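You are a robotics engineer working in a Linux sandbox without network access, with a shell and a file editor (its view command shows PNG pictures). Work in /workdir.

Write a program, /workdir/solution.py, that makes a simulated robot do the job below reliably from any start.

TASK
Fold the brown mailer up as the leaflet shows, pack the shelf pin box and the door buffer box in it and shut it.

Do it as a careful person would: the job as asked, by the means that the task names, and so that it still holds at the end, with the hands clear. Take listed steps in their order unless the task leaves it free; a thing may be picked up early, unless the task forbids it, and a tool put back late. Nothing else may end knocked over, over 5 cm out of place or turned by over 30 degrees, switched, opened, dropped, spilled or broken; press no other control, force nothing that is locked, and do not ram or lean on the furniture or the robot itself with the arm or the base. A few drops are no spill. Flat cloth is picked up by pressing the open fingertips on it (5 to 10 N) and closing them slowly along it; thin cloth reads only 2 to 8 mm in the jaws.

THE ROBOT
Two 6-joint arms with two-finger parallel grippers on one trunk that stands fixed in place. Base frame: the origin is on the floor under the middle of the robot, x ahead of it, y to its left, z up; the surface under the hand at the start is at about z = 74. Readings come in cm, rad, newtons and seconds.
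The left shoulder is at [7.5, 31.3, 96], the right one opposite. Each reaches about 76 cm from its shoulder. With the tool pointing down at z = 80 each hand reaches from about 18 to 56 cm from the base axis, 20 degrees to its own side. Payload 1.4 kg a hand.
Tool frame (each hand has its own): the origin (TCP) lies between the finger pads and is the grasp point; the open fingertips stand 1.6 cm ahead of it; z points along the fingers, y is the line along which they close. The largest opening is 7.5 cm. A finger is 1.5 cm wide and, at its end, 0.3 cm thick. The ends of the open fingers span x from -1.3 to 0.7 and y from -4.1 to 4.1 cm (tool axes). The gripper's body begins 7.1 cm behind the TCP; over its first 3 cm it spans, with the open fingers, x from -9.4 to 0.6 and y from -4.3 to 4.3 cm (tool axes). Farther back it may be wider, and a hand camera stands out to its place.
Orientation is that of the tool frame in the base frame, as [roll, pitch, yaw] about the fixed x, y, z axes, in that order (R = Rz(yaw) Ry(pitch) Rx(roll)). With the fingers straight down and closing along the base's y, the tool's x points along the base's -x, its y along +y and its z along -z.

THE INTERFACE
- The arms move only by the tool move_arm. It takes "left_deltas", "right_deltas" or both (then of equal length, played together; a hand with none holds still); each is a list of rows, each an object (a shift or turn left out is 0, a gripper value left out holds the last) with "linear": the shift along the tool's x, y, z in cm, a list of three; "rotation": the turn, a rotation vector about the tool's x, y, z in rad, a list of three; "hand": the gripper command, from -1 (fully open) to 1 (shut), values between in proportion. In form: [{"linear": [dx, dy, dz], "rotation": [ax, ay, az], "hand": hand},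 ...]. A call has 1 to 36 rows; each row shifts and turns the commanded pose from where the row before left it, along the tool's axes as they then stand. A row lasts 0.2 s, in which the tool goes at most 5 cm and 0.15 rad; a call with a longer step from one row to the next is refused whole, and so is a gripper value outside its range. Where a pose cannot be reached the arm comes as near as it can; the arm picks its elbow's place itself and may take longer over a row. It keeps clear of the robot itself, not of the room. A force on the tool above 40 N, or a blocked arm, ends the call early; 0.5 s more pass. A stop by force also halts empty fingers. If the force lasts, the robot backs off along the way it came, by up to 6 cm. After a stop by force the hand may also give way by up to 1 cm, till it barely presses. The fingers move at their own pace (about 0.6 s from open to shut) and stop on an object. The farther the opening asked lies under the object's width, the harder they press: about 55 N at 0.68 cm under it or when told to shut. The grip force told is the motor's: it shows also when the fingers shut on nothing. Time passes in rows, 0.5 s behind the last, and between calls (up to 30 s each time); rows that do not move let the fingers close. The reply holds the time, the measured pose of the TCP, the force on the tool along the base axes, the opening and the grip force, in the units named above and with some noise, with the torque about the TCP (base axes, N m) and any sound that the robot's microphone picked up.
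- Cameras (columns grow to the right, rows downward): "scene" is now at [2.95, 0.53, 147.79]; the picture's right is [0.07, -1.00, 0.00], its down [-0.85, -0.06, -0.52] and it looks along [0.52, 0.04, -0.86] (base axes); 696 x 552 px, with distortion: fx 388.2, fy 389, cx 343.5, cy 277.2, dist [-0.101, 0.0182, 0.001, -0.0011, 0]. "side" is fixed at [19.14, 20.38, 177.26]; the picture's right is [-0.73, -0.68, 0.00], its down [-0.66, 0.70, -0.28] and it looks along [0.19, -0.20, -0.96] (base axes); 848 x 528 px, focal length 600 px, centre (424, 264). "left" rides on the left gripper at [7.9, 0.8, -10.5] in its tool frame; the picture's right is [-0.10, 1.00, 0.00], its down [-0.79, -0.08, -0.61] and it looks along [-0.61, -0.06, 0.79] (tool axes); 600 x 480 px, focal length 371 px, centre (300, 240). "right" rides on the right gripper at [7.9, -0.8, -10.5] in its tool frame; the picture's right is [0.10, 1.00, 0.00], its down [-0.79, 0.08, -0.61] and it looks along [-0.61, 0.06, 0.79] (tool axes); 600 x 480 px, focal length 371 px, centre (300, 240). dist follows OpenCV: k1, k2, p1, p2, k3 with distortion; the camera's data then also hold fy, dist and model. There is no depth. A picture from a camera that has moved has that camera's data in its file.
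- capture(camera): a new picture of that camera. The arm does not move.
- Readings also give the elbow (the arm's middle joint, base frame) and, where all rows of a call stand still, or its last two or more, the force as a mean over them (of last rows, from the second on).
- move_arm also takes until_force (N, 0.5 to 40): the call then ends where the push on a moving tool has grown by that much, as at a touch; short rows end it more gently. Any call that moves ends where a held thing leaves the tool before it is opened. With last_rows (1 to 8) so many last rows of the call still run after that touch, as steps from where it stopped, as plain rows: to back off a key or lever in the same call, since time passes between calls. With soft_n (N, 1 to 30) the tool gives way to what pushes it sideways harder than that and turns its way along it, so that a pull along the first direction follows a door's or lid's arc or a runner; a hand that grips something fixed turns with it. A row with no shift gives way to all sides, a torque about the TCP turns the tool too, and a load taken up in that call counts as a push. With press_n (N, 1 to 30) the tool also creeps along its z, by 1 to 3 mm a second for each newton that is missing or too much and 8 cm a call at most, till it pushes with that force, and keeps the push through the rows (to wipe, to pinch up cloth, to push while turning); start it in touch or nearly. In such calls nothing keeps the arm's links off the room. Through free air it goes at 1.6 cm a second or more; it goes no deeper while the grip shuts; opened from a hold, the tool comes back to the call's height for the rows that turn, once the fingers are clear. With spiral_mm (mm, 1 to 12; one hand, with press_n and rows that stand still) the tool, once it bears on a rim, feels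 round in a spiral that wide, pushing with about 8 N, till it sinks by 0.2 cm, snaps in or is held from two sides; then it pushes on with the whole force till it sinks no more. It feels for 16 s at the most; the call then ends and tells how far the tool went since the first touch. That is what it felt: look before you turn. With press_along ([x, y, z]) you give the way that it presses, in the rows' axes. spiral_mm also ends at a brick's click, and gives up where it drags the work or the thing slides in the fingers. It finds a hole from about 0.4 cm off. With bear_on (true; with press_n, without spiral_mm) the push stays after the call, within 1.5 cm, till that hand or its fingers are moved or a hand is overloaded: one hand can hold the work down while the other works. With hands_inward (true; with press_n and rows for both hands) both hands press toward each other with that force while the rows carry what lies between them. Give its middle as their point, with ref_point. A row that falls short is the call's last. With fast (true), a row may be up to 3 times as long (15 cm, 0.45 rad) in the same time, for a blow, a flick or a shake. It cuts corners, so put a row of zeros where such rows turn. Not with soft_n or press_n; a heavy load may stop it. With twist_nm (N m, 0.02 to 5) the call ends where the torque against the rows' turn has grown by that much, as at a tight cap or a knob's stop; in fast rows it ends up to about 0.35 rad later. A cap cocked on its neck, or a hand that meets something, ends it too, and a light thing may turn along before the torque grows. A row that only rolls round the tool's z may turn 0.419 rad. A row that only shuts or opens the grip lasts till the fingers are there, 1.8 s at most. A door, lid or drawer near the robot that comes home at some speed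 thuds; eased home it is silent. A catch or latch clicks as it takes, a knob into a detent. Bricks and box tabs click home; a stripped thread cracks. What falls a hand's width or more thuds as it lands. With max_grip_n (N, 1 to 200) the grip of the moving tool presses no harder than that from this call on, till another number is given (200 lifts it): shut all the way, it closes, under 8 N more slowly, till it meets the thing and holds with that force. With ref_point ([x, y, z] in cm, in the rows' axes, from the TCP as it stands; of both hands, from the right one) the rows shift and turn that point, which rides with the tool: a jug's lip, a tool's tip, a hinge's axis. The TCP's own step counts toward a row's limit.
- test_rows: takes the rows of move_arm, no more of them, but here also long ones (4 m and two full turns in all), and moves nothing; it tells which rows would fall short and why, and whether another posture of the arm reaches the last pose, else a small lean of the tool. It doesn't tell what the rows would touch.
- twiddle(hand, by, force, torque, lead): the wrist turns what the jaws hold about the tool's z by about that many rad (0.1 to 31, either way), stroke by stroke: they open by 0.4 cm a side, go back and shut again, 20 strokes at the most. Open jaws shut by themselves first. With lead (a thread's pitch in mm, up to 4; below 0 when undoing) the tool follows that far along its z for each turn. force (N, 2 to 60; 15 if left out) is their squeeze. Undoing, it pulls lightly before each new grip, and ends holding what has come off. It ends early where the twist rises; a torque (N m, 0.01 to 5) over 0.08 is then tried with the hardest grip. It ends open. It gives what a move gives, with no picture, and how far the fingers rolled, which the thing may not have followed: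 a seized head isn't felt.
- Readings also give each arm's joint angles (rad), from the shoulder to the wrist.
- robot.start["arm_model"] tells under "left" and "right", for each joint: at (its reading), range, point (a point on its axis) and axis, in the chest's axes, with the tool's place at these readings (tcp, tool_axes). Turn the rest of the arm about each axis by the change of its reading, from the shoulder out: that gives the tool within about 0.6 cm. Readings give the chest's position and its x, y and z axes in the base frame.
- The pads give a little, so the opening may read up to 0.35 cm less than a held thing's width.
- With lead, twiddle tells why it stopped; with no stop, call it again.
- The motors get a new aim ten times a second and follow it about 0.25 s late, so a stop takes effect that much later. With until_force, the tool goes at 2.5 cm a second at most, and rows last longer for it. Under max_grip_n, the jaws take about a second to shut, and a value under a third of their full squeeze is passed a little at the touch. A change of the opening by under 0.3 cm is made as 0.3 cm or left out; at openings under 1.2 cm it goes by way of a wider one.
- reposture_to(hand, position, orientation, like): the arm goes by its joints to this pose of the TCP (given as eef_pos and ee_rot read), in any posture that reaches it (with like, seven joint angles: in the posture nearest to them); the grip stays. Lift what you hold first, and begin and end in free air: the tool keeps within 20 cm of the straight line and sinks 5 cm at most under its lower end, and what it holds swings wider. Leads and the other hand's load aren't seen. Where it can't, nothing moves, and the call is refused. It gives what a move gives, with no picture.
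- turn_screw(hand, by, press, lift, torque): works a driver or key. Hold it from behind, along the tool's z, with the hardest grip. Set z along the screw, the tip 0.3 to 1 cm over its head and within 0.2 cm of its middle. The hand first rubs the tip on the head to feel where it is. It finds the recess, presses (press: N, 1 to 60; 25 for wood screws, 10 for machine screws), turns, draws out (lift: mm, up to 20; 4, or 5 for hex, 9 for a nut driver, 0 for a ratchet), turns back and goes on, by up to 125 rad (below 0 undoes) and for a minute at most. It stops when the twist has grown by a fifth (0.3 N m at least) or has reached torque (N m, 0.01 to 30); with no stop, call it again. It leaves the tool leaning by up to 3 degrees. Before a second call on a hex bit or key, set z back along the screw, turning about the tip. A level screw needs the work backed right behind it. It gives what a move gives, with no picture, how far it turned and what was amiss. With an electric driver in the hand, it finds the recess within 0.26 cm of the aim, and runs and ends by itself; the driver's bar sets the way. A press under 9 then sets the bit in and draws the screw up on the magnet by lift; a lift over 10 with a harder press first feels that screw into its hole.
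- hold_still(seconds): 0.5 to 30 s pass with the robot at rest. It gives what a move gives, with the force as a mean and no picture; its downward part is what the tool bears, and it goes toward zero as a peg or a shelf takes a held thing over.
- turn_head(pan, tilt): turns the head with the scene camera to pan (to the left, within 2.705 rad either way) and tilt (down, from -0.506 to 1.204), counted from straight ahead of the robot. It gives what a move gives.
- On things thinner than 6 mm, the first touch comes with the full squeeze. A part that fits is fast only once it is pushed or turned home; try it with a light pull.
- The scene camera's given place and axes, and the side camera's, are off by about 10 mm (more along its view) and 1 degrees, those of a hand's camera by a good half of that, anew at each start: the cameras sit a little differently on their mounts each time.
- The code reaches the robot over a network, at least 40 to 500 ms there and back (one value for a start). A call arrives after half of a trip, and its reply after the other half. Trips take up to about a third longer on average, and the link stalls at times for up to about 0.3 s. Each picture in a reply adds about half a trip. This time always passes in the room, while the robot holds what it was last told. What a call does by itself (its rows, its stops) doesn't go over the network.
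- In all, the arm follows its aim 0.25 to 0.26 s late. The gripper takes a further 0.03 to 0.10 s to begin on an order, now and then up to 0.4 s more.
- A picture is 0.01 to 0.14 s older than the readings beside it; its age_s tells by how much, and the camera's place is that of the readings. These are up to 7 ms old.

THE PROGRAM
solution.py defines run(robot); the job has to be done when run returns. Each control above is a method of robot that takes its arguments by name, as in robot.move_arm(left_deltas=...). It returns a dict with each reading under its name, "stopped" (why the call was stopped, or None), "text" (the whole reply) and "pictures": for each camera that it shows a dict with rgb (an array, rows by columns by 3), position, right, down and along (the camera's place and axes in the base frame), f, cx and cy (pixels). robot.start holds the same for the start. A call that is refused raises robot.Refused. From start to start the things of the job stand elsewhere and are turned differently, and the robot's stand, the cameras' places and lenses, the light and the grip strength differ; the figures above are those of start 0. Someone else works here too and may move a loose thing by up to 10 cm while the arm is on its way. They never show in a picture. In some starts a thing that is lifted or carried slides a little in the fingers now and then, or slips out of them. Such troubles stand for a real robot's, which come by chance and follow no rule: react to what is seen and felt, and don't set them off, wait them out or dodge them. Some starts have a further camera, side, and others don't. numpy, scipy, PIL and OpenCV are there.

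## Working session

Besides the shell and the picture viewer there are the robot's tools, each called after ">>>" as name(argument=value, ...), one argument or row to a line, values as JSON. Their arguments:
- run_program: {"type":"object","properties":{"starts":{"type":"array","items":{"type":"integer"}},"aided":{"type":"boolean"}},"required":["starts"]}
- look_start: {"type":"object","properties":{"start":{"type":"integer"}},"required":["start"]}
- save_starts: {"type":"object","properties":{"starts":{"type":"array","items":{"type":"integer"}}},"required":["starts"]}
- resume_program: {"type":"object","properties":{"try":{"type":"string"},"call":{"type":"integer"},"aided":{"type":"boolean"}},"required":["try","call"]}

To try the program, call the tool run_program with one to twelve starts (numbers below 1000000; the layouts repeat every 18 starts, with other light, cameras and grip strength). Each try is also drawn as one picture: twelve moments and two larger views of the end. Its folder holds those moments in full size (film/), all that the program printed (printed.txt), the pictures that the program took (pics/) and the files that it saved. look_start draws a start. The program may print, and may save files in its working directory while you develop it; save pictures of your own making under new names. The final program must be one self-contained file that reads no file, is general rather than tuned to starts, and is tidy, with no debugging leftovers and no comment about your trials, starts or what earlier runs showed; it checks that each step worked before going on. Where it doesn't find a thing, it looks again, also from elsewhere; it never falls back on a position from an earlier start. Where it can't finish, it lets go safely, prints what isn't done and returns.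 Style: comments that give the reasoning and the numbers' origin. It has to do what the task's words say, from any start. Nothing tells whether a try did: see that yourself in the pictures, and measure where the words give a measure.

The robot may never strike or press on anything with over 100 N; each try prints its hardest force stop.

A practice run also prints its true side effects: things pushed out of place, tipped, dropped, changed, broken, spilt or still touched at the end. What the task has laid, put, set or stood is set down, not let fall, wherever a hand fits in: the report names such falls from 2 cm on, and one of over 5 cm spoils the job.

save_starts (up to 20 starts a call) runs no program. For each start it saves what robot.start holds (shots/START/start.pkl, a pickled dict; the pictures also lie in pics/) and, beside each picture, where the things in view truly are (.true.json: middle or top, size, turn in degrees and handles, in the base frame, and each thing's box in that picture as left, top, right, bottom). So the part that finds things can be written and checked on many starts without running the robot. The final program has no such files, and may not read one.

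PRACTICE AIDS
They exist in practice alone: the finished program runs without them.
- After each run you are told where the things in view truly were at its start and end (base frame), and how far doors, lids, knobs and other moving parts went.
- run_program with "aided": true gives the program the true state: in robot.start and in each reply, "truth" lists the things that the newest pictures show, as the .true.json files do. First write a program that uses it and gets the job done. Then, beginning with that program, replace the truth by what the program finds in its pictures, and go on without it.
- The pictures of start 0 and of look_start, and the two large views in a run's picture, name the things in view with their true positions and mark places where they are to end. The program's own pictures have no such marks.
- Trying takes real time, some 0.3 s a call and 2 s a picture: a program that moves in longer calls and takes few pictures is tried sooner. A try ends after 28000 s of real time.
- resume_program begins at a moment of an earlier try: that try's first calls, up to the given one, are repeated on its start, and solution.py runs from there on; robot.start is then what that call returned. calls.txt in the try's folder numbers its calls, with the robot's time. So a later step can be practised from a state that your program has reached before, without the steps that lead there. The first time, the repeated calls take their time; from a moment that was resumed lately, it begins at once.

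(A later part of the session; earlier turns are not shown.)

View /workdir/ends_122.png

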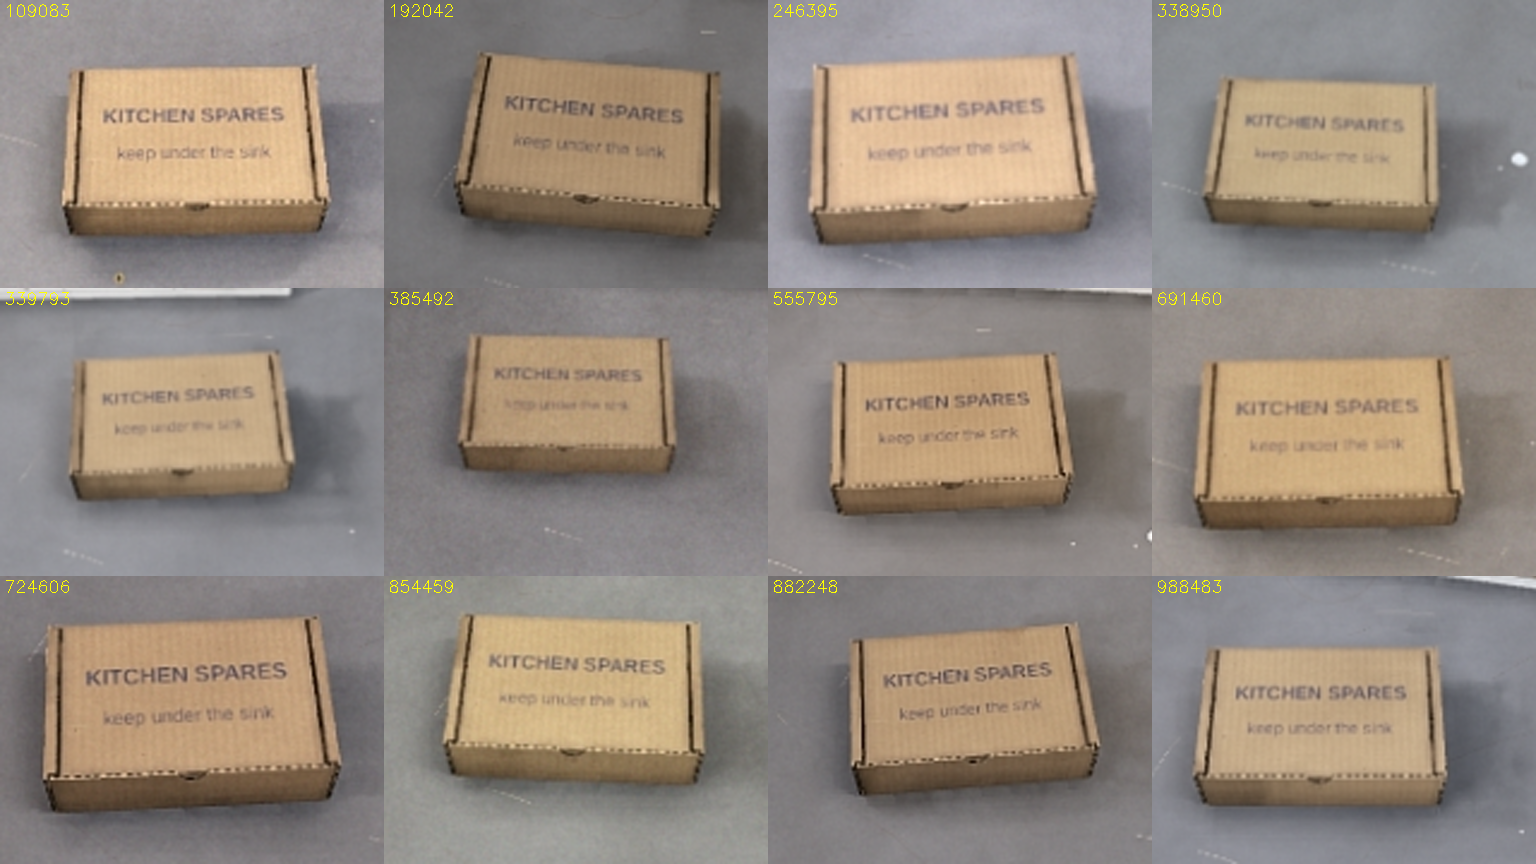

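View /workdir/ends_hand_122.png

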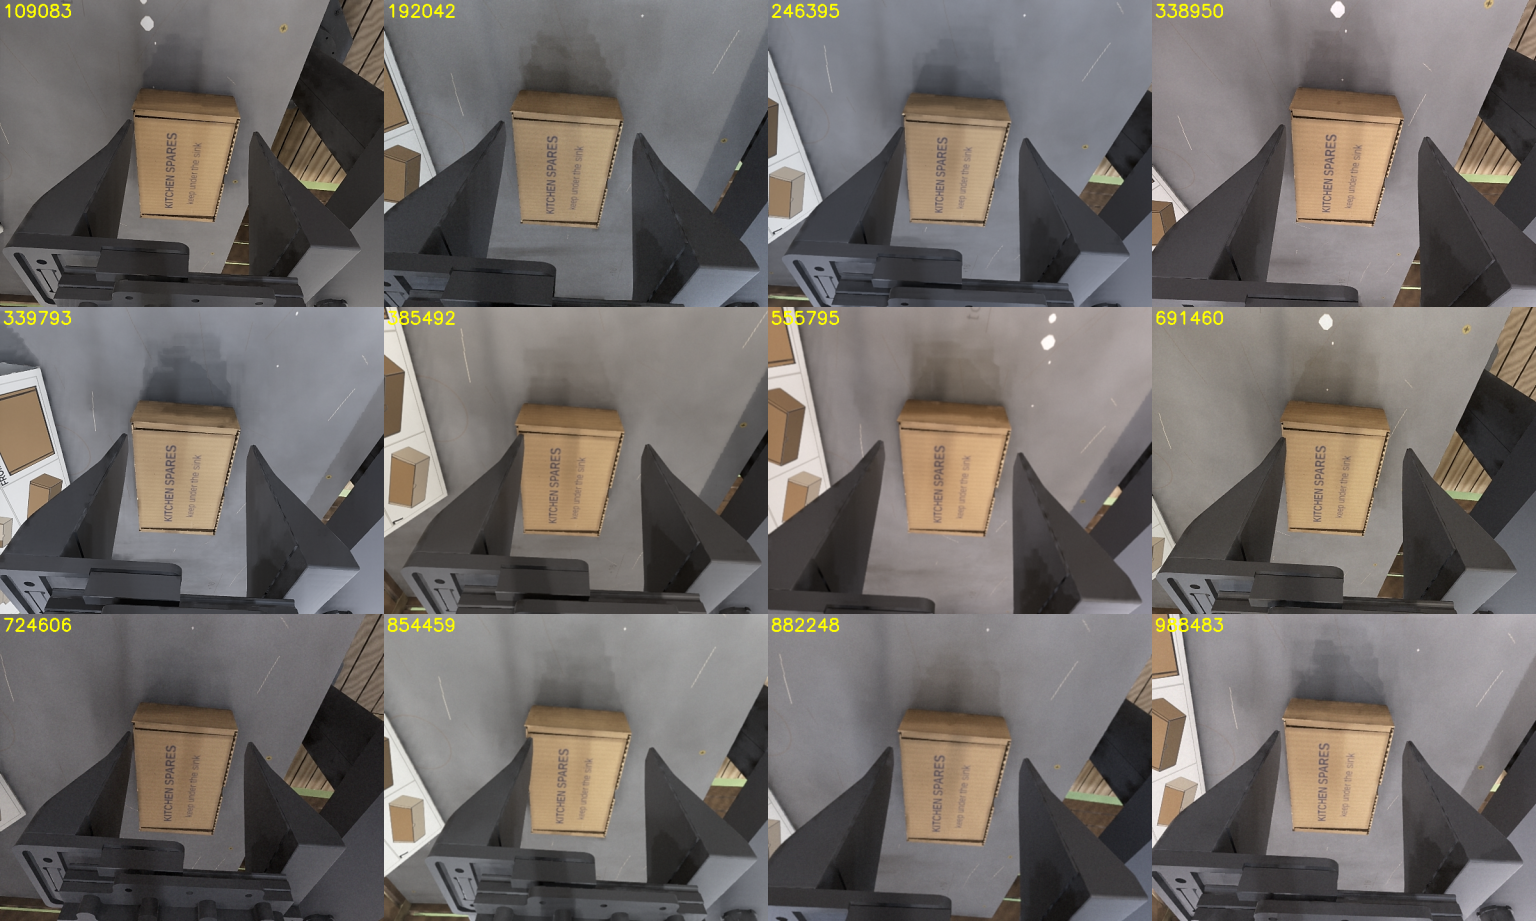

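>>> run_program(
  starts=[625141,877307,142662,728898,364263,925472],
)

```text
start 625141: the program ran to its end; ended at 1009 s after 384 calls; force stops 0; side effects: none; picture: runs/123_start625141/film.png
truly, at the start (base frame, cm): brown mailer middle [28.6, 3.6, 74.1], turned -65.0 degrees; shelf pin box middle [39.4, 36.8, 74.9], turned -160.0 degrees; brown mailer inside top [28.9, 3.8, 74.3], turned -65.0 degrees; door buffer box middle [43.1, -24.3, 74.9], turned 171.0 degrees; brown mailer right outer wall middle [34.5, -9.0, 74.1], turned to 0.0 degrees (shut 90.0, open 0.0); brown mailer right wall top middle [36.0, -12.2, 74.1], turned to 0.0 degrees (shut 90.0, open 0.0); brown mailer right front ear middle [25.6, -12.7, 74.1], turned to -0.0 degrees (shut 90.0, open 0.0); brown mailer right inner wall middle [37.5, -15.3, 74.1], turned to 0.0 degrees (shut 90.0, open 0.0); brown mailer right back ear middle [43.1, -4.4, 74.1], turned to 0.0 degrees (shut 90.0, open 0.0); brown mailer front wall middle [19.7, -0.6, 74.1], turned to 0.0 degrees (shut 90.0, open 0.0); brown mailer back wall middle [37.4, 7.8, 74.1], turned to -0.0 degrees (shut 90.0, open 0.0); brown mailer left back ear middle [31.5, 19.9, 74.1], turned to 0.0 degrees (shut 90.0, open 0.0); brown mailer left lid wing middle [41.1, 22.9, 74.1], turned to 0.0 degrees (shut 90.0, open 0.0); brown mailer left wall top middle [21.1, 19.4, 74.1], turned to 0.0 degrees (shut 90.0, open 0.0); brown mailer right lid wing middle [51.4, 1.1, 74.1], turned to 0.0 degrees (shut 90.0, open 0.0); brown mailer left outer wall middle [22.6, 16.3, 74.1], turned to 0.0 degrees (shut 90.0, open 0.0)
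truly, at the end (base frame, cm): brown mailer middle [41.2, 0.7, 74.1], turned -93.0 degrees; shelf pin box middle [41.6, 4.5, 75.2], turned 177.0 degrees; door buffer box middle [41.2, -3.1, 75.2], turned 177.0 degrees; brown mailer left front ear middle [38.0, 11.3, 77.2], turned to 89.6 degrees (shut 90.0, open 0.0); brown mailer right wall top middle [40.7, -9.8, 80.4], turned to 93.9 degrees (shut 90.0, open 0.0); brown mailer left wall top middle [41.7, 11.2, 80.4], turned to 91.1 degrees (shut 90.0, open 0.0)
truly, parts that move: brown mailer right outer wall turns from 90 (shut) to 0 (open) degrees: 0 at the start, 0 to 90.4 on the way, 89.6 at the end; brown mailer right wall top turns from 90 (shut) to 0 (open) degrees: 0 at the start, -0.1 to 97.3 on the way, 93.9 at the end; brown mailer right front ear turns from 90 (shut) to 0 (open) degrees: -0 at the start, -23.4 to 155 on the way, 89.6 at the end; brown mailer right inner wall turns from 90 (shut) to 0 (open) degrees: 0 at the start, 0 to 105 on the way, 85.4 at the end; brown mailer right back ear turns from 90 (shut) to 0 (open) degrees: 0 at the start, -15 to 152.2 on the way, 89.6 at the end; brown mailer front wall turns from 90 (shut) to 0 (open) degrees: 0 at the start, 0 to 144.8 on the way, 89.3 at the end; brown mailer back wall turns from 90 (shut) to 0 (open) degrees: -0 at the start, -0 to 142.1 on the way, 91.1 at the end; brown mailer left back ear turns from 90 (shut) to 0 (open) degrees: 0 at the start, -15 to 159.3 on the way, 89.6 at the end
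The mailer is folded, packed and shut.

start 877307: the program ran to its end; ended at 1022 s after 367 calls; force stops 0; side effects: none; picture: runs/123_start877307/film.png
truly, at the start (base frame, cm): brown mailer middle [35.8, 5.3, 74.1], turned -87.0 degrees; shelf pin box middle [39.7, 41.1, 74.9], turned -25.0 degrees; brown mailer inside top [36.2, 5.3, 74.3], turned -87.0 degrees; door buffer box middle [41.5, -30.8, 74.9], turned -19.0 degrees; brown mailer left outer wall middle [35.1, 19.3, 74.1], turned to 0.0 degrees (shut 90.0, open 0.0); brown mailer left wall top middle [35.0, 22.7, 74.1], turned to 0.0 degrees (shut 90.0, open 0.0); brown mailer right outer wall middle [36.4, -8.7, 74.1], turned to 0.0 degrees (shut 90.0, open 0.0); brown mailer right front ear middle [26.7, -8.6, 74.1], turned to -0.0 degrees (shut 90.0, open 0.0); brown mailer right wall top middle [36.6, -12.2, 74.1], turned to 0.0 degrees (shut 90.0, open 0.0); brown mailer left inner wall middle [34.8, 26.2, 74.1], turned to 0.0 degrees (shut 90.0, open 0.0); brown mailer left front ear middle [25.5, 18.3, 74.1], turned to -0.0 degrees (shut 90.0, open 0.0); brown mailer right inner wall middle [36.7, -15.6, 74.1], turned to 0.0 degrees (shut 90.0, open 0.0); brown mailer left back ear middle [44.8, 19.2, 74.1], turned to 0.0 degrees (shut 90.0, open 0.0); brown mailer front wall middle [26.0, 4.8, 74.1], turned to 0.0 degrees (shut 90.0, open 0.0); brown mailer right back ear middle [46.0, -7.8, 74.1], turned to 0.0 degrees (shut 90.0, open 0.0); brown mailer back wall middle [45.6, 5.7, 74.1], turned to -0.0 degrees (shut 90.0, open 0.0)
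truly, at the end (base frame, cm): brown mailer middle [41.2, 1.4, 74.1], turned -91.0 degrees; shelf pin box middle [41.7, 5.5, 75.2], turned -1.0 degrees; brown mailer inside top [41.6, 1.4, 74.3], turned -91.0 degrees; door buffer box middle [41.6, -2.7, 75.2], turned -1.0 degrees; brown mailer left front ear middle [37.8, 12.0, 77.2], turned to 89.6 degrees (shut 90.0, open 0.0)
truly, parts that move: brown mailer left outer wall turns from 90 (shut) to 0 (open) degrees: 0 at the start, 0 to 90.4 on the way, 89.6 at the end; brown mailer left wall top turns from 90 (shut) to 0 (open) degrees: 0 at the start, -0.1 to 99.2 on the way, 90.2 at the end; brown mailer right outer wall turns from 90 (shut) to 0 (open) degrees: 0 at the start, 0 to 90.4 on the way, 89.6 at the end; brown mailer right front ear turns from 90 (shut) to 0 (open) degrees: -0 at the start, -21.6 to 153.9 on the way, 89.6 at the end; brown mailer right wall top turns from 90 (shut) to 0 (open) degrees: 0 at the start, -0.1 to 98.3 on the way, 91 at the end; brown mailer left inner wall turns from 90 (shut) to 0 (open) degrees: 0 at the start, 0 to 105.4 on the way, 89.1 at the end; brown mailer left front ear turns from 90 (shut) to 0 (open) degrees: -0 at the start, -21.6 to 153.4 on the way, 89.6 at the end; brown mailer right inner wall turns from 90 (shut) to 0 (open) degrees: 0 at the start, 0 to 103.3 on the way, 88.4 at the end
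The mailer is folded, packed and shut.

start 142662: the program ran to its end; ended at 1081 s after 368 calls; force stops 0; side effects: none; picture: runs/123_start142662/film.png
truly, at the start (base frame, cm): brown mailer middle [35.7, -10.3, 74.1], turned -105.0 degrees; shelf pin box middle [51.7, 14.7, 74.9], turned 178.0 degrees; brown mailer inside top [36.1, -10.4, 74.3], turned -105.0 degrees; door buffer box middle [43.6, -47.1, 74.9], turned 145.0 degrees; brown mailer right inner wall middle [30.3, -30.5, 74.1], turned to 0.0 degrees (shut 90.0, open 0.0); brown mailer right wall top middle [31.2, -27.2, 74.1], turned to 0.0 degrees (shut 90.0, open 0.0); brown mailer left inner wall middle [41.1, 9.9, 74.1], turned to 0.0 degrees (shut 90.0, open 0.0); brown mailer right outer wall middle [32.1, -23.8, 74.1], turned to 0.0 degrees (shut 90.0, open 0.0); brown mailer right front ear middle [22.9, -20.8, 74.1], turned to -0.0 degrees (shut 90.0, open 0.0); brown mailer left front ear middle [29.8, 5.2, 74.1], turned to -0.0 degrees (shut 90.0, open 0.0); brown mailer left wall top middle [40.2, 6.6, 74.1], turned to 0.0 degrees (shut 90.0, open 0.0); brown mailer right back ear middle [41.6, -25.8, 74.1], turned to 0.0 degrees (shut 90.0, open 0.0); brown mailer left outer wall middle [39.3, 3.2, 74.1], turned to 0.0 degrees (shut 90.0, open 0.0)
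truly, at the end (base frame, cm): brown mailer middle [43.6, 0.7, 74.1], turned -87.0 degrees; shelf pin box middle [43.6, 4.3, 75.2], turned -178.0 degrees; brown mailer inside top [44.0, 0.7, 74.3], turned -87.0 degrees; door buffer box middle [44.1, -3.4, 75.2], turned -176.0 degrees
truly, parts that move: brown mailer right inner wall turns from 90 (shut) to 0 (open) degrees: 0 at the start, 0 to 109.1 on the way, 89.4 at the end; brown mailer right wall top turns from 90 (shut) to 0 (open) degrees: 0 at the start, -0.1 to 99.3 on the way, 89.9 at the end; brown mailer left inner wall turns from 90 (shut) to 0 (open) degrees: 0 at the start, 0 to 109.9 on the way, 85.9 at the end; brown mailer right outer wall turns from 90 (shut) to 0 (open) degrees: 0 at the start, -0.1 to 90.4 on the way, 89.6 at the end; brown mailer right front ear turns from 90 (shut) to 0 (open) degrees: -0 at the start, -21.5 to 153 on the way, 89.6 at the end; brown mailer left front ear turns from 90 (shut) to 0 (open) degrees: -0 at the start, -21.5 to 159.3 on the way, 89.6 at the end; brown mailer left wall top turns from 90 (shut) to 0 (open) degrees: 0 at the start, -0.1 to 99.1 on the way, 93.4 at the end; brown mailer right back ear turns from 90 (shut) to 0 (open) degrees: 0 at the start, -17.4 to 152.3 on the way, 89.6 at the end
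The mailer is folded, packed and shut.

start 728898: the program ran to its end; ended at 1136 s after 423 calls; force stops 0; side effects: none; picture: runs/123_start728898/film.png
truly, at the start (base frame, cm): brown mailer middle [43.3, -4.9, 74.1], turned 108.0 degrees; shelf pin box middle [27.4, 28.9, 74.9], turned 1.0 degrees; brown mailer inside top [42.9, -5.0, 74.3], turned 108.0 degrees; door buffer box middle [62.9, -28.6, 74.9], turned -90.0 degrees; brown mailer right inner wall middle [36.8, 15.0, 74.1], turned to 0.0 degrees (shut 90.0, open 0.0); brown mailer right wall top middle [37.9, 11.7, 74.1], turned to 0.0 degrees (shut 90.0, open 0.0); brown mailer right back ear middle [29.9, 4.9, 74.1], turned to 0.0 degrees (shut 90.0, open 0.0); brown mailer right outer wall middle [39.0, 8.4, 74.1], turned to 0.0 degrees (shut 90.0, open 0.0); brown mailer right lid wing middle [20.9, 0.5, 74.1], turned to 0.0 degrees (shut 90.0, open 0.0); brown mailer right front ear middle [48.3, 10.9, 74.1], turned to -0.0 degrees (shut 90.0, open 0.0); brown mailer back wall middle [34.0, -7.9, 74.1], turned to -0.0 degrees (shut 90.0, open 0.0); brown mailer lid middle [24.8, -10.9, 74.1], turned to 0.0 degrees (shut 90.0, open 0.0); brown mailer front wall middle [52.6, -1.8, 74.1], turned to 0.0 degrees (shut 90.0, open 0.0); brown mailer left lid wing middle [28.4, -22.4, 74.1], turned to 0.0 degrees (shut 90.0, open 0.0); brown mailer tuck flap middle [16.0, -13.8, 74.1], turned to -0.0 degrees (shut 90.0, open 0.0); brown mailer left back ear middle [38.3, -20.7, 74.1], turned to 0.0 degrees (shut 90.0, open 0.0)
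truly, at the end (base frame, cm): brown mailer middle [40.7, -0.1, 74.1], turned -92.0 degrees; shelf pin box middle [41.5, 3.9, 75.2], turned -3.0 degrees; brown mailer inside top [41.1, -0.1, 74.3], turned -92.0 degrees; door buffer box middle [40.4, -4.5, 75.2], turned -3.0 degrees; brown mailer left wall top middle [41.1, 10.4, 80.5], turned to 89.3 degrees (shut 90.0, open 0.0); brown mailer left front ear middle [37.4, 10.5, 77.2], turned to 89.6 degrees (shut 90.0, open 0.0)
truly, parts that move: brown mailer right inner wall turns from 90 (shut) to 0 (open) degrees: 0 at the start, 0 to 110.6 on the way, 90.3 at the end; brown mailer right wall top turns from 90 (shut) to 0 (open) degrees: 0 at the start, 0 to 98.5 on the way, 89.1 at the end; brown mailer right back ear turns from 90 (shut) to 0 (open) degrees: 0 at the start, -8.5 to 146 on the way, 89.6 at the end; brown mailer right outer wall turns from 90 (shut) to 0 (open) degrees: 0 at the start, 0 to 90.4 on the way, 89.6 at the end; brown mailer right lid wing turns from 90 (shut) to 0 (open) degrees: 0 at the start, 0 to 163.9 on the way, 91.3 at the end; brown mailer right front ear turns from 90 (shut) to 0 (open) degrees: -0 at the start, -17.8 to 152.1 on the way, 89.6 at the end; brown mailer back wall turns from 90 (shut) to 0 (open) degrees: -0 at the start, -0 to 138.9 on the way, 91.1 at the end; brown mailer lid turns from 90 (shut) to 0 (open) degrees: 0 at the start, -74.7 to 90.7 on the way, 90.7 at the end
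The mailer is folded, packed and shut.

start 364263: the program ran to its end; ended at 1198 s after 383 calls; force stops 0; side effects: none; picture: runs/123_start364263/film.png
truly, at the start (base frame, cm): brown mailer middle [25.6, -3.6, 74.1], turned -101.0 degrees; shelf pin box middle [40.7, 26.9, 74.9], turned 158.0 degrees; brown mailer inside top [26.0, -3.7, 74.3], turned -101.0 degrees; door buffer box middle [54.3, -32.7, 74.9], turned 11.0 degrees; brown mailer left back ear middle [37.7, 7.8, 74.1], turned to 0.0 degrees (shut 90.0, open 0.0); brown mailer left outer wall middle [28.3, 10.1, 74.1], turned to 0.0 degrees (shut 90.0, open 0.0); brown mailer left wall top middle [29.0, 13.6, 74.1], turned to 0.0 degrees (shut 90.0, open 0.0); brown mailer left inner wall middle [29.6, 16.9, 74.1], turned to 0.0 degrees (shut 90.0, open 0.0); brown mailer back wall middle [35.2, -5.5, 74.1], turned to -0.0 degrees (shut 90.0, open 0.0); brown mailer left front ear middle [18.7, 11.5, 74.1], turned to -0.0 degrees (shut 90.0, open 0.0); brown mailer left lid wing middle [47.2, 4.5, 74.1], turned to 0.0 degrees (shut 90.0, open 0.0); brown mailer front wall middle [16.0, -1.7, 74.1], turned to 0.0 degrees (shut 90.0, open 0.0); brown mailer lid middle [44.7, -7.3, 74.1], turned to -0.0 degrees (shut 90.0, open 0.0); brown mailer right back ear middle [32.5, -18.7, 74.1], turned to 0.0 degrees (shut 90.0, open 0.0); brown mailer right outer wall middle [22.9, -17.3, 74.1], turned to 0.0 degrees (shut 90.0, open 0.0); brown mailer tuck flap middle [53.8, -9.1, 74.1], turned to -0.0 degrees (shut 90.0, open 0.0)
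truly, at the end (base frame, cm): brown mailer middle [42.8, 1.4, 74.1], turned -88.0 degrees; shelf pin box middle [42.7, 5.6, 75.2], turned -178.0 degrees; brown mailer inside top [43.2, 1.5, 74.3], turned -88.0 degrees; door buffer box middle [42.8, -2.5, 75.2], turned 2.0 degrees
truly, parts that move: brown mailer left back ear turns from 90 (shut) to 0 (open) degrees: 0 at the start, -14.1 to 156.3 on the way, 89.6 at the end; brown mailer left outer wall turns from 90 (shut) to 0 (open) degrees: 0 at the start, 0 to 90.4 on the way, 89.6 at the end; brown mailer left wall top turns from 90 (shut) to 0 (open) degrees: 0 at the start, -0.1 to 99.3 on the way, 90.8 at the end; brown mailer left inner wall turns from 90 (shut) to 0 (open) degrees: 0 at the start, 0 to 109.1 on the way, 88.6 at the end; brown mailer back wall turns from 90 (shut) to 0 (open) degrees: -0 at the start, -0 to 141.6 on the way, 91 at the end; brown mailer left front ear turns from 90 (shut) to 0 (open) degrees: -0 at the start, -27.3 to 159.2 on the way, 89.6 at the end; brown mailer left lid wing turns from 90 (shut) to 0 (open) degrees: 0 at the start, 0 to 165.2 on the way, 91.6 at the end; brown mailer front wall turns from 90 (shut) to 0 (open) degrees: 0 at the start, 0 to 146.1 on the way, 89.4 at the end
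The mailer is folded, packed and shut.

start 925472: the program ran to its end; ended at 1139 s after 377 calls; force stops 0; side effects: none; picture: runs/123_start925472/film.png
truly, at the start (base frame, cm): brown mailer middle [31.2, -2.2, 74.1], turned -110.0 degrees; shelf pin box middle [52.4, 49.0, 74.9], turned -168.0 degrees; brown mailer inside top [31.6, -2.3, 74.3], turned -110.0 degrees; door buffer box middle [55.1, -27.5, 74.9], turned -85.0 degrees; brown mailer left front ear middle [26.6, 13.8, 74.1], turned to -0.0 degrees (shut 90.0, open 0.0); brown mailer left wall top middle [37.1, 14.3, 74.1], turned to 0.0 degrees (shut 90.0, open 0.0); brown mailer left inner wall middle [38.2, 17.5, 74.1], turned to 0.0 degrees (shut 90.0, open 0.0); brown mailer left outer wall middle [35.9, 11.0, 74.1], turned to 0.0 degrees (shut 90.0, open 0.0); brown mailer right inner wall middle [24.2, -21.9, 74.1], turned to 0.0 degrees (shut 90.0, open 0.0); brown mailer front wall middle [22.0, 1.1, 74.1], turned to 0.0 degrees (shut 90.0, open 0.0); brown mailer right wall top middle [25.3, -18.7, 74.1], turned to 0.0 degrees (shut 90.0, open 0.0); brown mailer left back ear middle [44.9, 7.3, 74.1], turned to 0.0 degrees (shut 90.0, open 0.0); brown mailer right back ear middle [35.8, -18.1, 74.1], turned to 0.0 degrees (shut 90.0, open 0.0); brown mailer right outer wall middle [26.5, -15.4, 74.1], turned to 0.0 degrees (shut 90.0, open 0.0); brown mailer right lid wing middle [45.6, -20.1, 74.1], turned to 0.0 degrees (shut 90.0, open 0.0); brown mailer back wall middle [40.5, -5.5, 74.1], turned to -0.0 degrees (shut 90.0, open 0.0)
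truly, at the end (base frame, cm): brown mailer middle [44.2, -0.2, 74.1], turned -90.0 degrees; shelf pin box middle [44.4, 3.7, 75.2], turned -179.0 degrees; brown mailer inside top [44.6, -0.2, 74.3], turned -90.0 degrees; door buffer box middle [44.7, -4.3, 75.2], turned 0.0 degrees
truly, parts that move: brown mailer left front ear turns from 90 (shut) to 0 (open) degrees: -0 at the start, -27.9 to 159.5 on the way, 89.6 at the end; brown mailer left wall top turns from 90 (shut) to 0 (open) degrees: 0 at the start, -0.1 to 99.1 on the way, 93.7 at the end; brown mailer left inner wall turns from 90 (shut) to 0 (open) degrees: 0 at the start, 0 to 103.5 on the way, 85.7 at the end; brown mailer left outer wall turns from 90 (shut) to 0 (open) degrees: 0 at the start, 0 to 90.5 on the way, 89.6 at the end; brown mailer right inner wall turns from 90 (shut) to 0 (open) degrees: 0 at the start, 0 to 109.1 on the way, 88.8 at the end; brown mailer front wall turns from 90 (shut) to 0 (open) degrees: 0 at the start, 0 to 146.8 on the way, 89.3 at the end; brown mailer right wall top turns from 90 (shut) to 0 (open) degrees: 0 at the start, -0.1 to 98.9 on the way, 90.6 at the end; brown mailer left back ear turns from 90 (shut) to 0 (open) degrees: 0 at the start, -20.9 to 159.4 on the way, 89.6 at the end
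The mailer is folded, packed and shut.
```

```bash
cd /workdir && sed -n 520,1000p solution.py
```

```text
                self.reading = self.robot.reposture_to(
                    hand=hand, position=place.tolist(), like=self.reading[hand + "_joint angles"],
                    orientation=Rotation.from_matrix(rot).as_euler("xyz").tolist())

    def wait(self, seconds):
        self.reading = self.note(self.robot.hold_still(seconds=seconds))

    def shut(self, hand, pose, force):
        """Under a limit on the grip the jaws are slow, so this waits till they stand still. Returns the opening."""
        self.move(hand, *[pose] * 6, max_grip_n=force)
        before = OPEN + 1
        while before - self.opening(hand) > 0.08 and self.opening(hand) > 0.3:
            before = self.opening(hand)
            self.wait(0.5)
        return self.opening(hand)

    def turn_head(self, pan):
        """A tilt of 1 rad has the whole table in view."""
        self.reading = self.note(self.robot.turn_head(pan=pan, tilt=1.0))

    def look(self, camera):
        """A picture, with its camera where it truly is."""
        view = View(self.note(self.robot.capture(camera=camera))["pictures"][camera])
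        if camera in HANDS:
            view.angles = self.angles(camera)
            tip, rot, _ = self.arms[camera].forward(view.angles)
            view.mount = rot.T @ (view.position - tip), rot.T @ view.axes
            view.given = self.hand_camera(camera, view, self.arms[camera].zero, np.zeros(6))
            grey = cv2.GaussianBlur(view.rgb.mean(2), (0, 0), 2)
            fingers = grey < 0.42 * np.percentile(grey, 85)
            view.hidden = cv2.dilate(fingers.astype(np.uint8), np.ones((5, 5)))
        else:
            view.given = view.position, view.axes
        view.position, view.axes = nudged(view.given, self.mounts[camera])
        self.hide_robot(view, camera)
        return view

    def hand_camera(self, hand, view, zero, mount):
        arm = self.arms[hand]
        tip, rot, _ = arm.forward(view.angles + arm.error(view.angles, zero))
        return nudged((tip + rot @ view.mount[0], rot @ view.mount[1]), mount)

    def hide_robot(self, view, camera):
        """Marks what the trunk's deck and the arms cover in the head's picture."""
        if camera != "scene":
            return
        deck = np.array([(x, y, 89.3) for x in (0, 16.8) for y in (-42, 42)])
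        fill_hull(view.hidden, view.project(deck))
        ball = np.array([unit(v) for v in np.mgrid[-1:2, -1:2, -1:2].reshape(3, -1).T if v.any()])
        for hand in HANDS:
            pose, elbow = self.pose(hand), vec(*self.reading[hand + "_elbow"])
            palm, wrist = (pose.tip + pose.rot @ vec(-4.5, 0, -back) for back in (11, 27))
            shoulder = self.arms[hand].points[0] * [1, 1, 0] + vec(0, 0, 96)
            links = [(shoulder, 6, elbow, 6.5), (elbow, 8, wrist, 7.5), (wrist, 6.5, palm, 7.5),
                     (palm, 7.5, pose.tip, 1 + pose.gap / 2), (palm, 4, pose.tip + pose.rot @ vec(8.5, 0, -12.5), 2.5)]
            for a, size_a, b, size_b in links:
                fill_hull(view.hidden, view.project(np.vstack([a + size_a * ball, b + size_b * ball])))


# ---------------------------------------------------------------- finding the blank, and calibrating on it

CELL = 0.5
GRID = np.stack(np.meshgrid(np.arange(-10, 105, CELL), np.arange(-75, 75, CELL), [TABLE], indexing="ij"), -1)[:, :, 0]
DOWN = axes(-UP, vec(-1, 0, 0))
# The corner of each open fingertip that stands highest in the hand's picture, from the tip.
FINGER_ENDS = np.array([(0.63, -3.96, -0.05), (0.63, 3.96, -0.05)])
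PLACE = ("x", "y", "yaw")
# The errors to be expected (cm, rad), as the robot's description gives them.
HEAD_ERROR = np.r_[[1] * 3, [0.018] * 3]
ARM_ERROR = np.r_[[0.04] * 6, [0.5] * 3, [0.01] * 3]       # the joints, then the hand's camera


def brownness(warmth, grey):
    """1 for brown and -1 for grey; card is warmer than the table by 0.1 or more."""
    return np.clip((warmth - grey - 0.06) / 0.03, -1, 1).astype(np.float32)


def card_map(view):
    """The picture's brownness laid on the table, and 0 where that is not in sight."""
    uv = view.project(GRID)
    warmth, seen = sample(view.warmth, uv), sample(view.hidden, uv, 1) == 0
    near = seen & (np.abs(GRID[..., 0] - 45) < 18) & (np.abs(GRID[..., 1]) < 40)
    return brownness(warmth, np.percentile(warmth[near], 25)) * seen


def silhouette(view, shape):
    """The pixels in which the mailer, as modelled, shows."""
    mask = np.zeros(view.warmth.shape, np.uint8)
    for name, (rot, shift) in placements(shape).items():
        fill_hull(mask, view.project(SLABS[name] @ rot.T + shift))
    return (mask > 0) & (view.hidden == 0)


def card_covered(view, shape):
    """How much more brown than grey the mailer, as modelled, covers in a picture; in cm2 of table."""
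    brown = brownness(view.warmth, np.percentile(view.warmth[view.hidden == 0], 15))
    return np.sum(brown[silhouette(view, shape)]) * ((view.position[2] - TABLE) / view.focal[0]) ** 2


def search_mailer(view, shape, yaws, within):
    """The place and yaw where the mailer's shadow, as cast from the camera, best covers brown.

    Grey has to lie round it, which rules out the fence and the floor."""
    brown, best = card_map(view), (-np.inf, shape)
    for yaw in yaws:
        shadow = np.zeros(brown.shape, np.uint8)
        for name, (rot, shift) in placements({**shape, "yaw": yaw}).items():
            rays = SLABS[name] @ rot.T + shift - view.position
            on_table = view.position + rays * ((TABLE - view.position[2]) / rays[:, 2:])
            fill_hull(shadow, ((on_table - GRID[0, 0])[:, 1::-1]) / CELL)
        ring = cv2.dilate(shadow, np.ones((9, 9))) - shadow
        left, top, width, height = cv2.boundingRect(ring)
        template = (shadow - 1.5 * ring).astype(np.float32)[top:top + height, left:left + width]
        score = cv2.matchTemplate(brown, template, cv2.TM_CCORR)
        rows, columns = np.indices(score.shape)
        score[np.hypot(rows - top, columns - left) * CELL > within] = -np.inf
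        row, column = np.unravel_index(np.argmax(score), score.shape)
        if score[row, column] > best[0]:
            moved = {"x": shape["x"] + (row - top) * CELL, "y": shape["y"] + (column - left) * CELL, "yaw": yaw}
            best = score[row, column], {**shape, **moved}
    return best[1]


def changed(shape, names, by):
    return {**shape, **{name: shape.get(name, 0) + d for name, d in zip(names, by)}}


def refine_mailer(views, shape, loose=None, reaches=(10, 6, 4, 3, 3)):
    """Fits the mailer's place, and the creases named in loose (name -> how unsure, degrees)."""
    spread = {"x": 2, "y": 2, "yaw": 5, **(loose or {})}
    cameras = [(v.position, v.axes) for v in views]
    p, shares = fit_outline(views, lambda q: (changed(shape, spread, q), cameras), vec(*spread.values()), reaches)
    return changed(shape, spread, p), min(shares)


def refine_blank(scene, shape):
    """Fits the flat blank's place and the head camera's error, which changes its size as seen by up to a twentieth."""
    def model(p):
        return changed(shape, PLACE, p), [nudged(scene.given, p[3:])]

    p, shares = fit_outline([scene], model, np.r_[5, 5, 10, HEAD_ERROR], (12, 10, 8, 6, 4, 3, 3))
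    return changed(shape, PLACE, p), p[3:], shares[0]


def finger_ends(views):
    """Pixels of the open fingertips, or None. The fingers stay dark while their background changes."""
    light = np.max([cv2.GaussianBlur(v.rgb.mean(2), (0, 0), 0.7) / np.percentile(v.rgb.mean(2), 85) for v in views], 0)
    expected = views[0].project(FINGER_ENDS, views[0].mount)
    found = []
    for u, v in np.round(expected).astype(int):
        patch = light[v - 45:v + 45, u - 45:u + 45]
        count, labels, stats, _ = cv2.connectedComponentsWithStats(
            (patch < 0.72 * np.percentile(patch, 75)).astype(np.uint8))
        if count < 2:
            return None
        rows, columns = np.nonzero(labels == 1 + np.argmax(stats[1:, cv2.CC_STAT_AREA]))
        found.append((columns[rows < rows.min() + 4].mean() + u - 45, rows.min() + v - 45))
    off = np.array(found) - expected
    return np.array(found) if np.abs(off).max() < 43 and abs(off[0, 1] - off[1, 1]) < 6 else None


def viewing_poses(rig, hand, target):
    """Poses from which the hand's camera sees the target, with the wrist bent another way in each."""
    foot = rig.arms[hand].points[0] * [1, 1, 0]
    out = unit((target - foot) * [1, 1, 0])
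    across = np.cross(UP, out) * SIGN[hand]
    for lean, sideways, roll, height in ((0.1, 0, 0, 16), (0.3, 0.5, 60, 12), (0.25, -0.3, -50, 13), (0.6, 0.1, 10, 8)):
        rot = axes(lean * out + sideways * across - UP, turn(UP, roll * SIGN[hand]) @ -out)
        sight = rot @ unit(vec(-7.4, 0, 12.1))      # from the camera past the tip
        offset = (target + sight * height / sight[2] - foot) * [1, 1, 0]
        tip = foot + unit(offset) * min(np.linalg.norm(offset), 42 + 15 * lean) + (TABLE + height) * UP
        tip[0] = max(tip[0], 28 + 12 * lean)
        yield Pose(tip, rot, OPEN)


def calibrate(rig, scene, hand_views, shape):
    """Finds the joints' zero errors and the cameras' true places from pictures of the flat blank.

    Returns the blank's place in the frame that all of them then agree on."""
    views = [scene] + [v for hand in HANDS for v in hand_views[hand]]
    ends = {hand: finger_ends(hand_views[hand]) for hand in HANDS}

    def arm_part(p, hand):
        return np.split(p[9 + 12 * HANDS.index(hand):][:12], 2)

    def model(p):
        cameras = [nudged(scene.given, p[3:9])]
        for hand in HANDS:
            cameras += [rig.hand_camera(hand, v, *arm_part(p, hand)) for v in hand_views[hand]]
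        return changed(shape, PLACE, p), cameras

    def tip_misses(p):
        misses = [hand_views[h][0].project(FINGER_ENDS, nudged(hand_views[h][0].mount, arm_part(p, h)[1])) - ends[h]
                  for h in HANDS if ends[h] is not None]
        return np.ravel(misses)

    spread = np.r_[3, 3, 5, HEAD_ERROR, ARM_ERROR, ARM_ERROR]
    begin = np.r_[0, 0, 0, rig.mounts["scene"], 0 * ARM_ERROR, 0 * ARM_ERROR]
    p, shares = fit_outline(views, model, spread, (60, 45, 30, 20, 12, 8, 5, 4), tip_misses, begin)
    if min(map(np.median, np.split(vec(*shares[1:]), 2))) < 0.4:
        raise Trouble("the cameras don't agree on the blank")
    rig.mounts["scene"] = p[3:9]
    for hand in HANDS:
        rig.arms[hand].zero, rig.mounts[hand] = arm_part(p, hand)
        rig.retell(hand)
    return changed(shape, PLACE, p)


# ---------------------------------------------------------------- finding the other things

# Length, width and height, and two contrasts of red, green and blue that the colour has to show.
ITEMS = {
    "shelf pin box": ((7.0, 4.5, 1.9), ((-1, 1, 0), (-1, 0, 1))),           # teal
    "door buffer box": ((7.5, 5.0, 1.8), ((1.5, -1.5, 0), (0, -1, 1))),     # purple
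}
FAINT = 0.06        # the contrast that is left where a glossy top mirrors the light


class Sighting:
    """The middle of an item's top, the yaw of its length, and whether all of it showed."""

    def __init__(self, top, yaw, whole):
        self.top, self.yaw, self.whole = top, yaw, whole


def find_item(view, name, floor=TABLE):
    """The item as the picture shows it, lying on floor, or None."""
    (length, width, height), contrasts = ITEMS[name]
    light = np.log(cv2.GaussianBlur(view.rgb, (0, 0), 0.8) + 14)
    tint = (light @ np.float32(contrasts).T).min(2)
    # Closing bridges the white lettering.
    coloured = cv2.morphologyEx((tint > FAINT).astype(np.uint8), cv2.MORPH_CLOSE, np.ones((3, 3)))
    _, labels = cv2.connectedComponents(coloured)
    plane = GRID + (floor - TABLE + height / 2) * UP
    on_table = (np.abs(GRID[..., 1]) < 60) & (GRID[..., 0] > 8) & (GRID[..., 0] < 80)
    uv = view.project(plane).astype(np.float32)
    found = cv2.remap(labels.astype(np.float32), uv[..., 0], uv[..., 1], cv2.INTER_NEAREST).astype(int) * on_table
    size = np.bincount(found.ravel()) * CELL ** 2 / (length * width)
    strength = np.bincount(found.ravel(), sample(tint, uv).ravel() - FAINT) * (size > 0.25) * (size < 3)
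    strength[0] = 0
    if strength.max() <= 0:
        return None
    blob = labels == strength.argmax()
    blob &= tint > 0.55 * np.percentile(tint[blob], 35)
    outline = np.zeros(blob.shape, np.uint8)
    fill_hull(outline, np.argwhere(blob)[:, ::-1], 255)
    # The footprint is what the outline covers both at the item's foot and at its top.
    patch = (plane[found == strength.argmax()].mean(0)
             + np.stack(np.meshgrid(*[np.arange(-8, 8, 0.05)] * 2, [0]), -1)[:, :, 0])
    inside = np.all([sample(outline, view.project(patch + dz * UP)) > 127 for dz in (-height / 2, height / 2)], 0)
    if inside.sum() < 10:
        return None
    middle, sides, yaw = cv2.minAreaRect(patch[inside][:, :2].astype(np.float32))
    whole = abs(max(sides) - length) < 1 and abs(min(sides) - width) < 0.8
    return Sighting(vec(*middle, floor + height), yaw + 90 * (sides[0] < sides[1]), whole)


def find_leaflet(view):
    """The x at which the white leaflet's foot begins, behind the place of work, or None."""
    uv = view.project(GRID)
    white, seen = sample(view.rgb.min(2), uv), sample(view.hidden, uv, 1) == 0
    x, side = GRID[..., 0], np.abs(GRID[..., 1])
    table = np.median(white[seen & (x > 28) & (x < 58) & (side < 50)])
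    behind = seen & (x > 45) & (side < 20)
    bright = behind & (white > max(1.2 * table, (table + np.percentile(white[behind], 95)) / 2))
    # Opening drops the specks of paint on the table.
    bright = cv2.morphologyEx(bright.astype(np.uint8), cv2.MORPH_OPEN, np.ones((2, 9))) > 0
    return x[bright].min() if bright.sum() * CELL ** 2 > 100 else None


# ---------------------------------------------------------------- the job's state, and moves that many steps use

ALONG_X, ALONG_Y = vec(1, 0, 0), vec(0, 1, 0)
OTHER = {"left": "right", "right": "left"}
PARKED = {hand: Pose((22, -46 * SIGN[hand], 99), DOWN, OPEN) for hand in HANDS}     # out of the head's view
FINGER = 0.3        # thickness at the end
FULL_GRIP = 200     # lifts the limit on the grip


def leaning(hand, outward, forward=0):
    """The fingers' direction when the hand leans to its own side, and points forward from below it."""
    return vec(-SIGN[hand] * sin(outward), cos(outward) * sin(forward), -cos(outward) * cos(forward))


def best_fit(view, fits):
    """Of (shape, share) pairs. The first is the one expected, and wins where the picture hardly tells them apart."""
    return max(fits, key=lambda fit: card_covered(view, fit[0]) + 100 * fit[1] + 8 * (fit is fits[0]))


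class Job:
    """The robot and the mailer as last seen. Points and directions are in the mailer frame."""

    def __init__(self, rig):
        self.rig = rig
        self.shape = {}
        self.far_limit = None       # the x that the flat blank must keep short of
        self.hand_for = {}          # item -> hand
        self.retrying = False       # whether the step at hand may be half done

    def pose(self, tip, fingers, camera, gap=0.0, push=(0, 0, 0), twist=(0, 0, 0), panel="base", **creases):
        """A hand's pose, given on a panel; creases are angles that differ from those seen."""
        rot, shift = placements({**self.shape, **creases})[panel]
        return Pose(rot @ tip + shift, rot @ axes(vec(*fingers), vec(*camera)), gap, rot @ push, rot @ twist)

    def frame(self, panel, **creases):
        """(R, t) that takes a point of the flat blank to the mailer frame."""
        rot, shift = placements({**self.shape, **creases, "x": 0, "y": 0, "yaw": 0})[panel]
        return rot, shift - TABLE * UP

    def shifted(self, pose, *by):
        return pose.shifted(turn(UP, self.shape["yaw"]) @ by)

    def local(self, point):
        rot, shift = placements(self.shape)["base"]
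        return rot.T @ (point - shift)

    def tip(self, hand):
        return self.local(self.rig.pose(hand).tip)

    def park(self):
        away = {hand: pose for hand, pose in PARKED.items() if self.rig.goal[hand].rows_to(pose, 1) > 1}
        if away:
            self.rig.travel(**away)

    def look(self, guesses=({},), **loose):
        """Parks, and finds the mailer again. Returns the picture.

        guesses are the ways that it may stand folded, and loose tells how unsure a crease is."""
        self.park()
        found, enough = None, 0.42      # a right fit has some 0.7 of its outline on an edge
        for within, spin, pan in ((4, 12, 0), (16, 48, 0), (25, 180, 0.25), (25, 180, -0.25)):
            if pan:
                self.rig.turn_head(pan)
            view = self.rig.look("scene")
            if pan:
                self.rig.turn_head(0)
            yaws = self.shape["yaw"] + np.arange(-spin, spin + 1, 4)
            fits = [refine_mailer([view], search_mailer(view, {**self.shape, **guess}, yaws, within), loose)
                    for guess in guesses]
            shape, share = best_fit(view, fits)
            if share > enough:
                found, enough = (shape, view), share + 0.03
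            if share > 0.58:
                break
        if not found:
            raise Trouble("the mailer's outline is not as expected")
        self.shape, view = found
        return view

    def inspect(self, hand, x, z, guesses):
        """Measures creases that the head can't see by the mailer's outline in the picture of a hand beside it."""
        self.rig.travel(**{OTHER[hand]: PARKED[OTHER[hand]]})
        self.rig.travel(**{hand: self.pose((SIGN[hand] * x, 0, z), -UP, SIGN[hand] * ALONG_X, OPEN)})
        view, loose = self.rig.look(hand), dict.fromkeys(guesses[0], 12)
        fits = [refine_mailer([view], {**self.shape, **guess}, loose, (40, 24, 12, 6, 4)) for guess in guesses]
        # A fit that has run far from its guess has caught on some other edge.
        near = [fit for fit, guess in zip(fits, guesses) if all(abs(fit[0][c] - guess[c]) < 25 for c in guess)]
        shape, _ = best_fit(view, near or fits)
        self.shape.update({crease: shape[crease] for crease in loose})

    def press(self, poses, force):
        """Sets fingertips down from above. Returns how much higher than thought each met something."""
        self.rig.travel(**{hand: pose.shifted(9 * UP) for hand, pose in poses.items()})
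        self.rig.move_together({hand: [pose.shifted(1.2 * UP)] for hand, pose in poses.items()})
        self.rig.move_together({hand: [pose, pose.but(push=-force * UP)] for hand, pose in poses.items()}, step=0.4)
        return {hand: self.rig.above_goal(hand) for hand in poses}

    def lift_off(self, *hands):
        eased = {hand: self.rig.goal[hand].eased() for hand in hands}
        self.rig.move_together({hand: [pose, pose.shifted(UP), pose.shifted(9 * UP)] for hand, pose in eased.items()})

    def shut_on_card(self, hand, pose, force):
        self.rig.shut(hand, pose.but(gap=0), force)
        self.still_holds(hand)

    def still_holds(self, hand):
        """The jaws read about 0.22 cm on card, and 0 on nothing."""
        if self.rig.opening(hand) < 0.1:
            raise Trouble(f"there is no card between the {hand} hand's fingers")

    def pinch(self, hand, pose, force, back=7):
        """Comes in along the open fingers and takes a panel by its faces."""
        self.rig.travel(**{hand: pose.back(back)})
        self.rig.move(hand, pose, step=1.5)
        self.shut_on_card(hand, pose, force)

    def let_go(self, hand, gap=3, back=8):
        """Opens the jaws a little and draws them off along the fingers."""
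        free = self.rig.goal[hand].eased()
        self.rig.move(hand, free, *[free.but(gap=gap)] * 4)
        self.rig.move(hand, free.but(gap=gap).back(back), max_grip_n=FULL_GRIP)

    def retreat(self):
        """After trouble: both hands give up what they hold or press on, and draw back."""
        for hand in HANDS:
            if self.rig.goal[hand].rows_to(PARKED[hand], 1) > 1:
                self.rig.goal[hand] = pose = self.rig.pose(hand)
                for move in (lambda: self.let_go(hand, min(pose.gap + 2.5, OPEN), 6),
                             lambda: self.rig.move(hand, self.rig.goal[hand].shifted(5 * UP)),
                             lambda: self.rig.travel(**{hand: PARKED[hand]})):
                    with suppress(Trouble):
                        move()


def survey(job):
    """Finds the blank and the leaflet, and calibrates arms and cameras on the blank."""
    rig = job.rig
    job.park()
    rig.mounts["scene"] = np.zeros(6)
    for pan in (0, 0.25, -0.25):
        rig.turn_head(pan)
        scene = rig.look("scene")
        shape = search_mailer(scene, {"x": 42, "y": 0, "yaw": 0}, np.arange(-180, 180, 5), 45)
        shape, error, share = refine_blank(scene, shape)
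        if share > 0.6:     # a right fit has some 0.9 of the outline on an edge
            break
    else:
        raise Trouble("the flat blank is not in sight")
    rig.mounts["scene"] = error
    rot, shift = placements(shape)["base"]
    views = {hand: [] for hand in HANDS}
    for hand in HANDS:
        for pose in viewing_poses(rig, hand, shift + 4 * rot[:, 1]):
            rig.travel(**{hand: pose})
            views[hand].append(rig.look(hand))
        job.park()
    scene = rig.look("scene")
    rig.turn_head(0)
    again, share = refine_mailer([scene], shape)
    if share < 0.5 or np.abs(mailer_edges(again) - mailer_edges(shape)).max() > 1:
        raise Trouble("the blank moved while it was being looked at")
    job.shape = calibrate(rig, scene, views, again)
    # Without sight of the leaflet, only the room that the blank takes up now is known to be free.
    leaflet, reach = find_leaflet(job.look()), mailer_edges(job.shape)[..., 0].max()
    job.far_limit = reach if leaflet is None else max(leaflet - 1.5, reach)


# ---------------------------------------------------------------- sliding things over the table

TABLE_FRICTION = 0.55
MIDDLE = vec(0, 7, 0)       # of the flat blank


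def slide(job, tips, rots, force):
    """Fingertips that bear on something take it along their ways, and lift off."""
    rig, ways = job.rig, {}
    for hand, way in tips.items():
        onward = [TABLE_FRICTION * d / (np.linalg.norm(d) + 1e-6) for d in np.gradient(way, axis=0)]
        ways[hand] = [Pose(tip, rot, push=force * (d - UP)) for tip, rot, d in zip(way, rots[hand], onward)]
    rig.move_together(ways, step=0.8)
    # The soft arms trail behind, so they are sent on by what is missing. Over 2 cm is left for the next pull.
    missing = {hand: np.clip(way[-1] - rig.pose(hand).tip, -2, 2) * [1, 1, 0] for hand, way in tips.items()}
    rig.move_together({hand: [rig.goal[hand].shifted(by), rig.goal[hand].but(push=-force * UP)]
                       for hand, by in missing.items()}, step=0.4)
    job.lift_off(*tips)


def places_toward(job, target):
    """The mailer's way to target in small steps. It turns about its middle and keeps short of the leaflet."""
    begin, end = (vec(s["x"], s["y"], 0) + turn(UP, s["yaw"]) @ MIDDLE for s in (job.shape, target))
    spin = wrap(target["yaw"] - job.shape["yaw"])
    for t in np.linspace(0, 1, int(max(np.linalg.norm(end - begin) / 1.5, abs(spin) / 4)) + 3):
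        yaw = job.shape["yaw"] + t * spin
        x, y, _ = begin + t * (end - begin) - turn(UP, yaw) @ MIDDLE
        place = {"x": x, "y": y, "yaw": yaw}
        if "back" not in job.shape and t > 0:
            place["x"] -= max(0, mailer_edges(place)[..., 0].max() - job.far_limit)
        yield place


def drag_mailer(job, target):
    """Two fingertips take the mailer toward target, as far as their reach allows.

    A stiff panel rubs with its corners, so the tips have to stand far apart to turn it."""
    spots = [(14, -4.5), (14, 4.5), (21, -4), (21, 4)]
    if "back" not in job.shape:
        spots += [(8, -10), (14, -9), (8, -4), (8, 4), (14, 9), (7, 16), (12.5, 20), (7, 23), (6, 29)]
    spots = np.array([(s * x, y, CARD) for x, y in spots for s in (-1, 1)])
    places = list(places_toward(job, target))
    tips = np.array([spots @ turn(UP, p["yaw"]).T + vec(p["x"], p["y"], TABLE) for p in places])
    # Nearer than x = 28 a hand's camera would meet the deck. Leaning apart, the hands need 13 cm between their tips.
```

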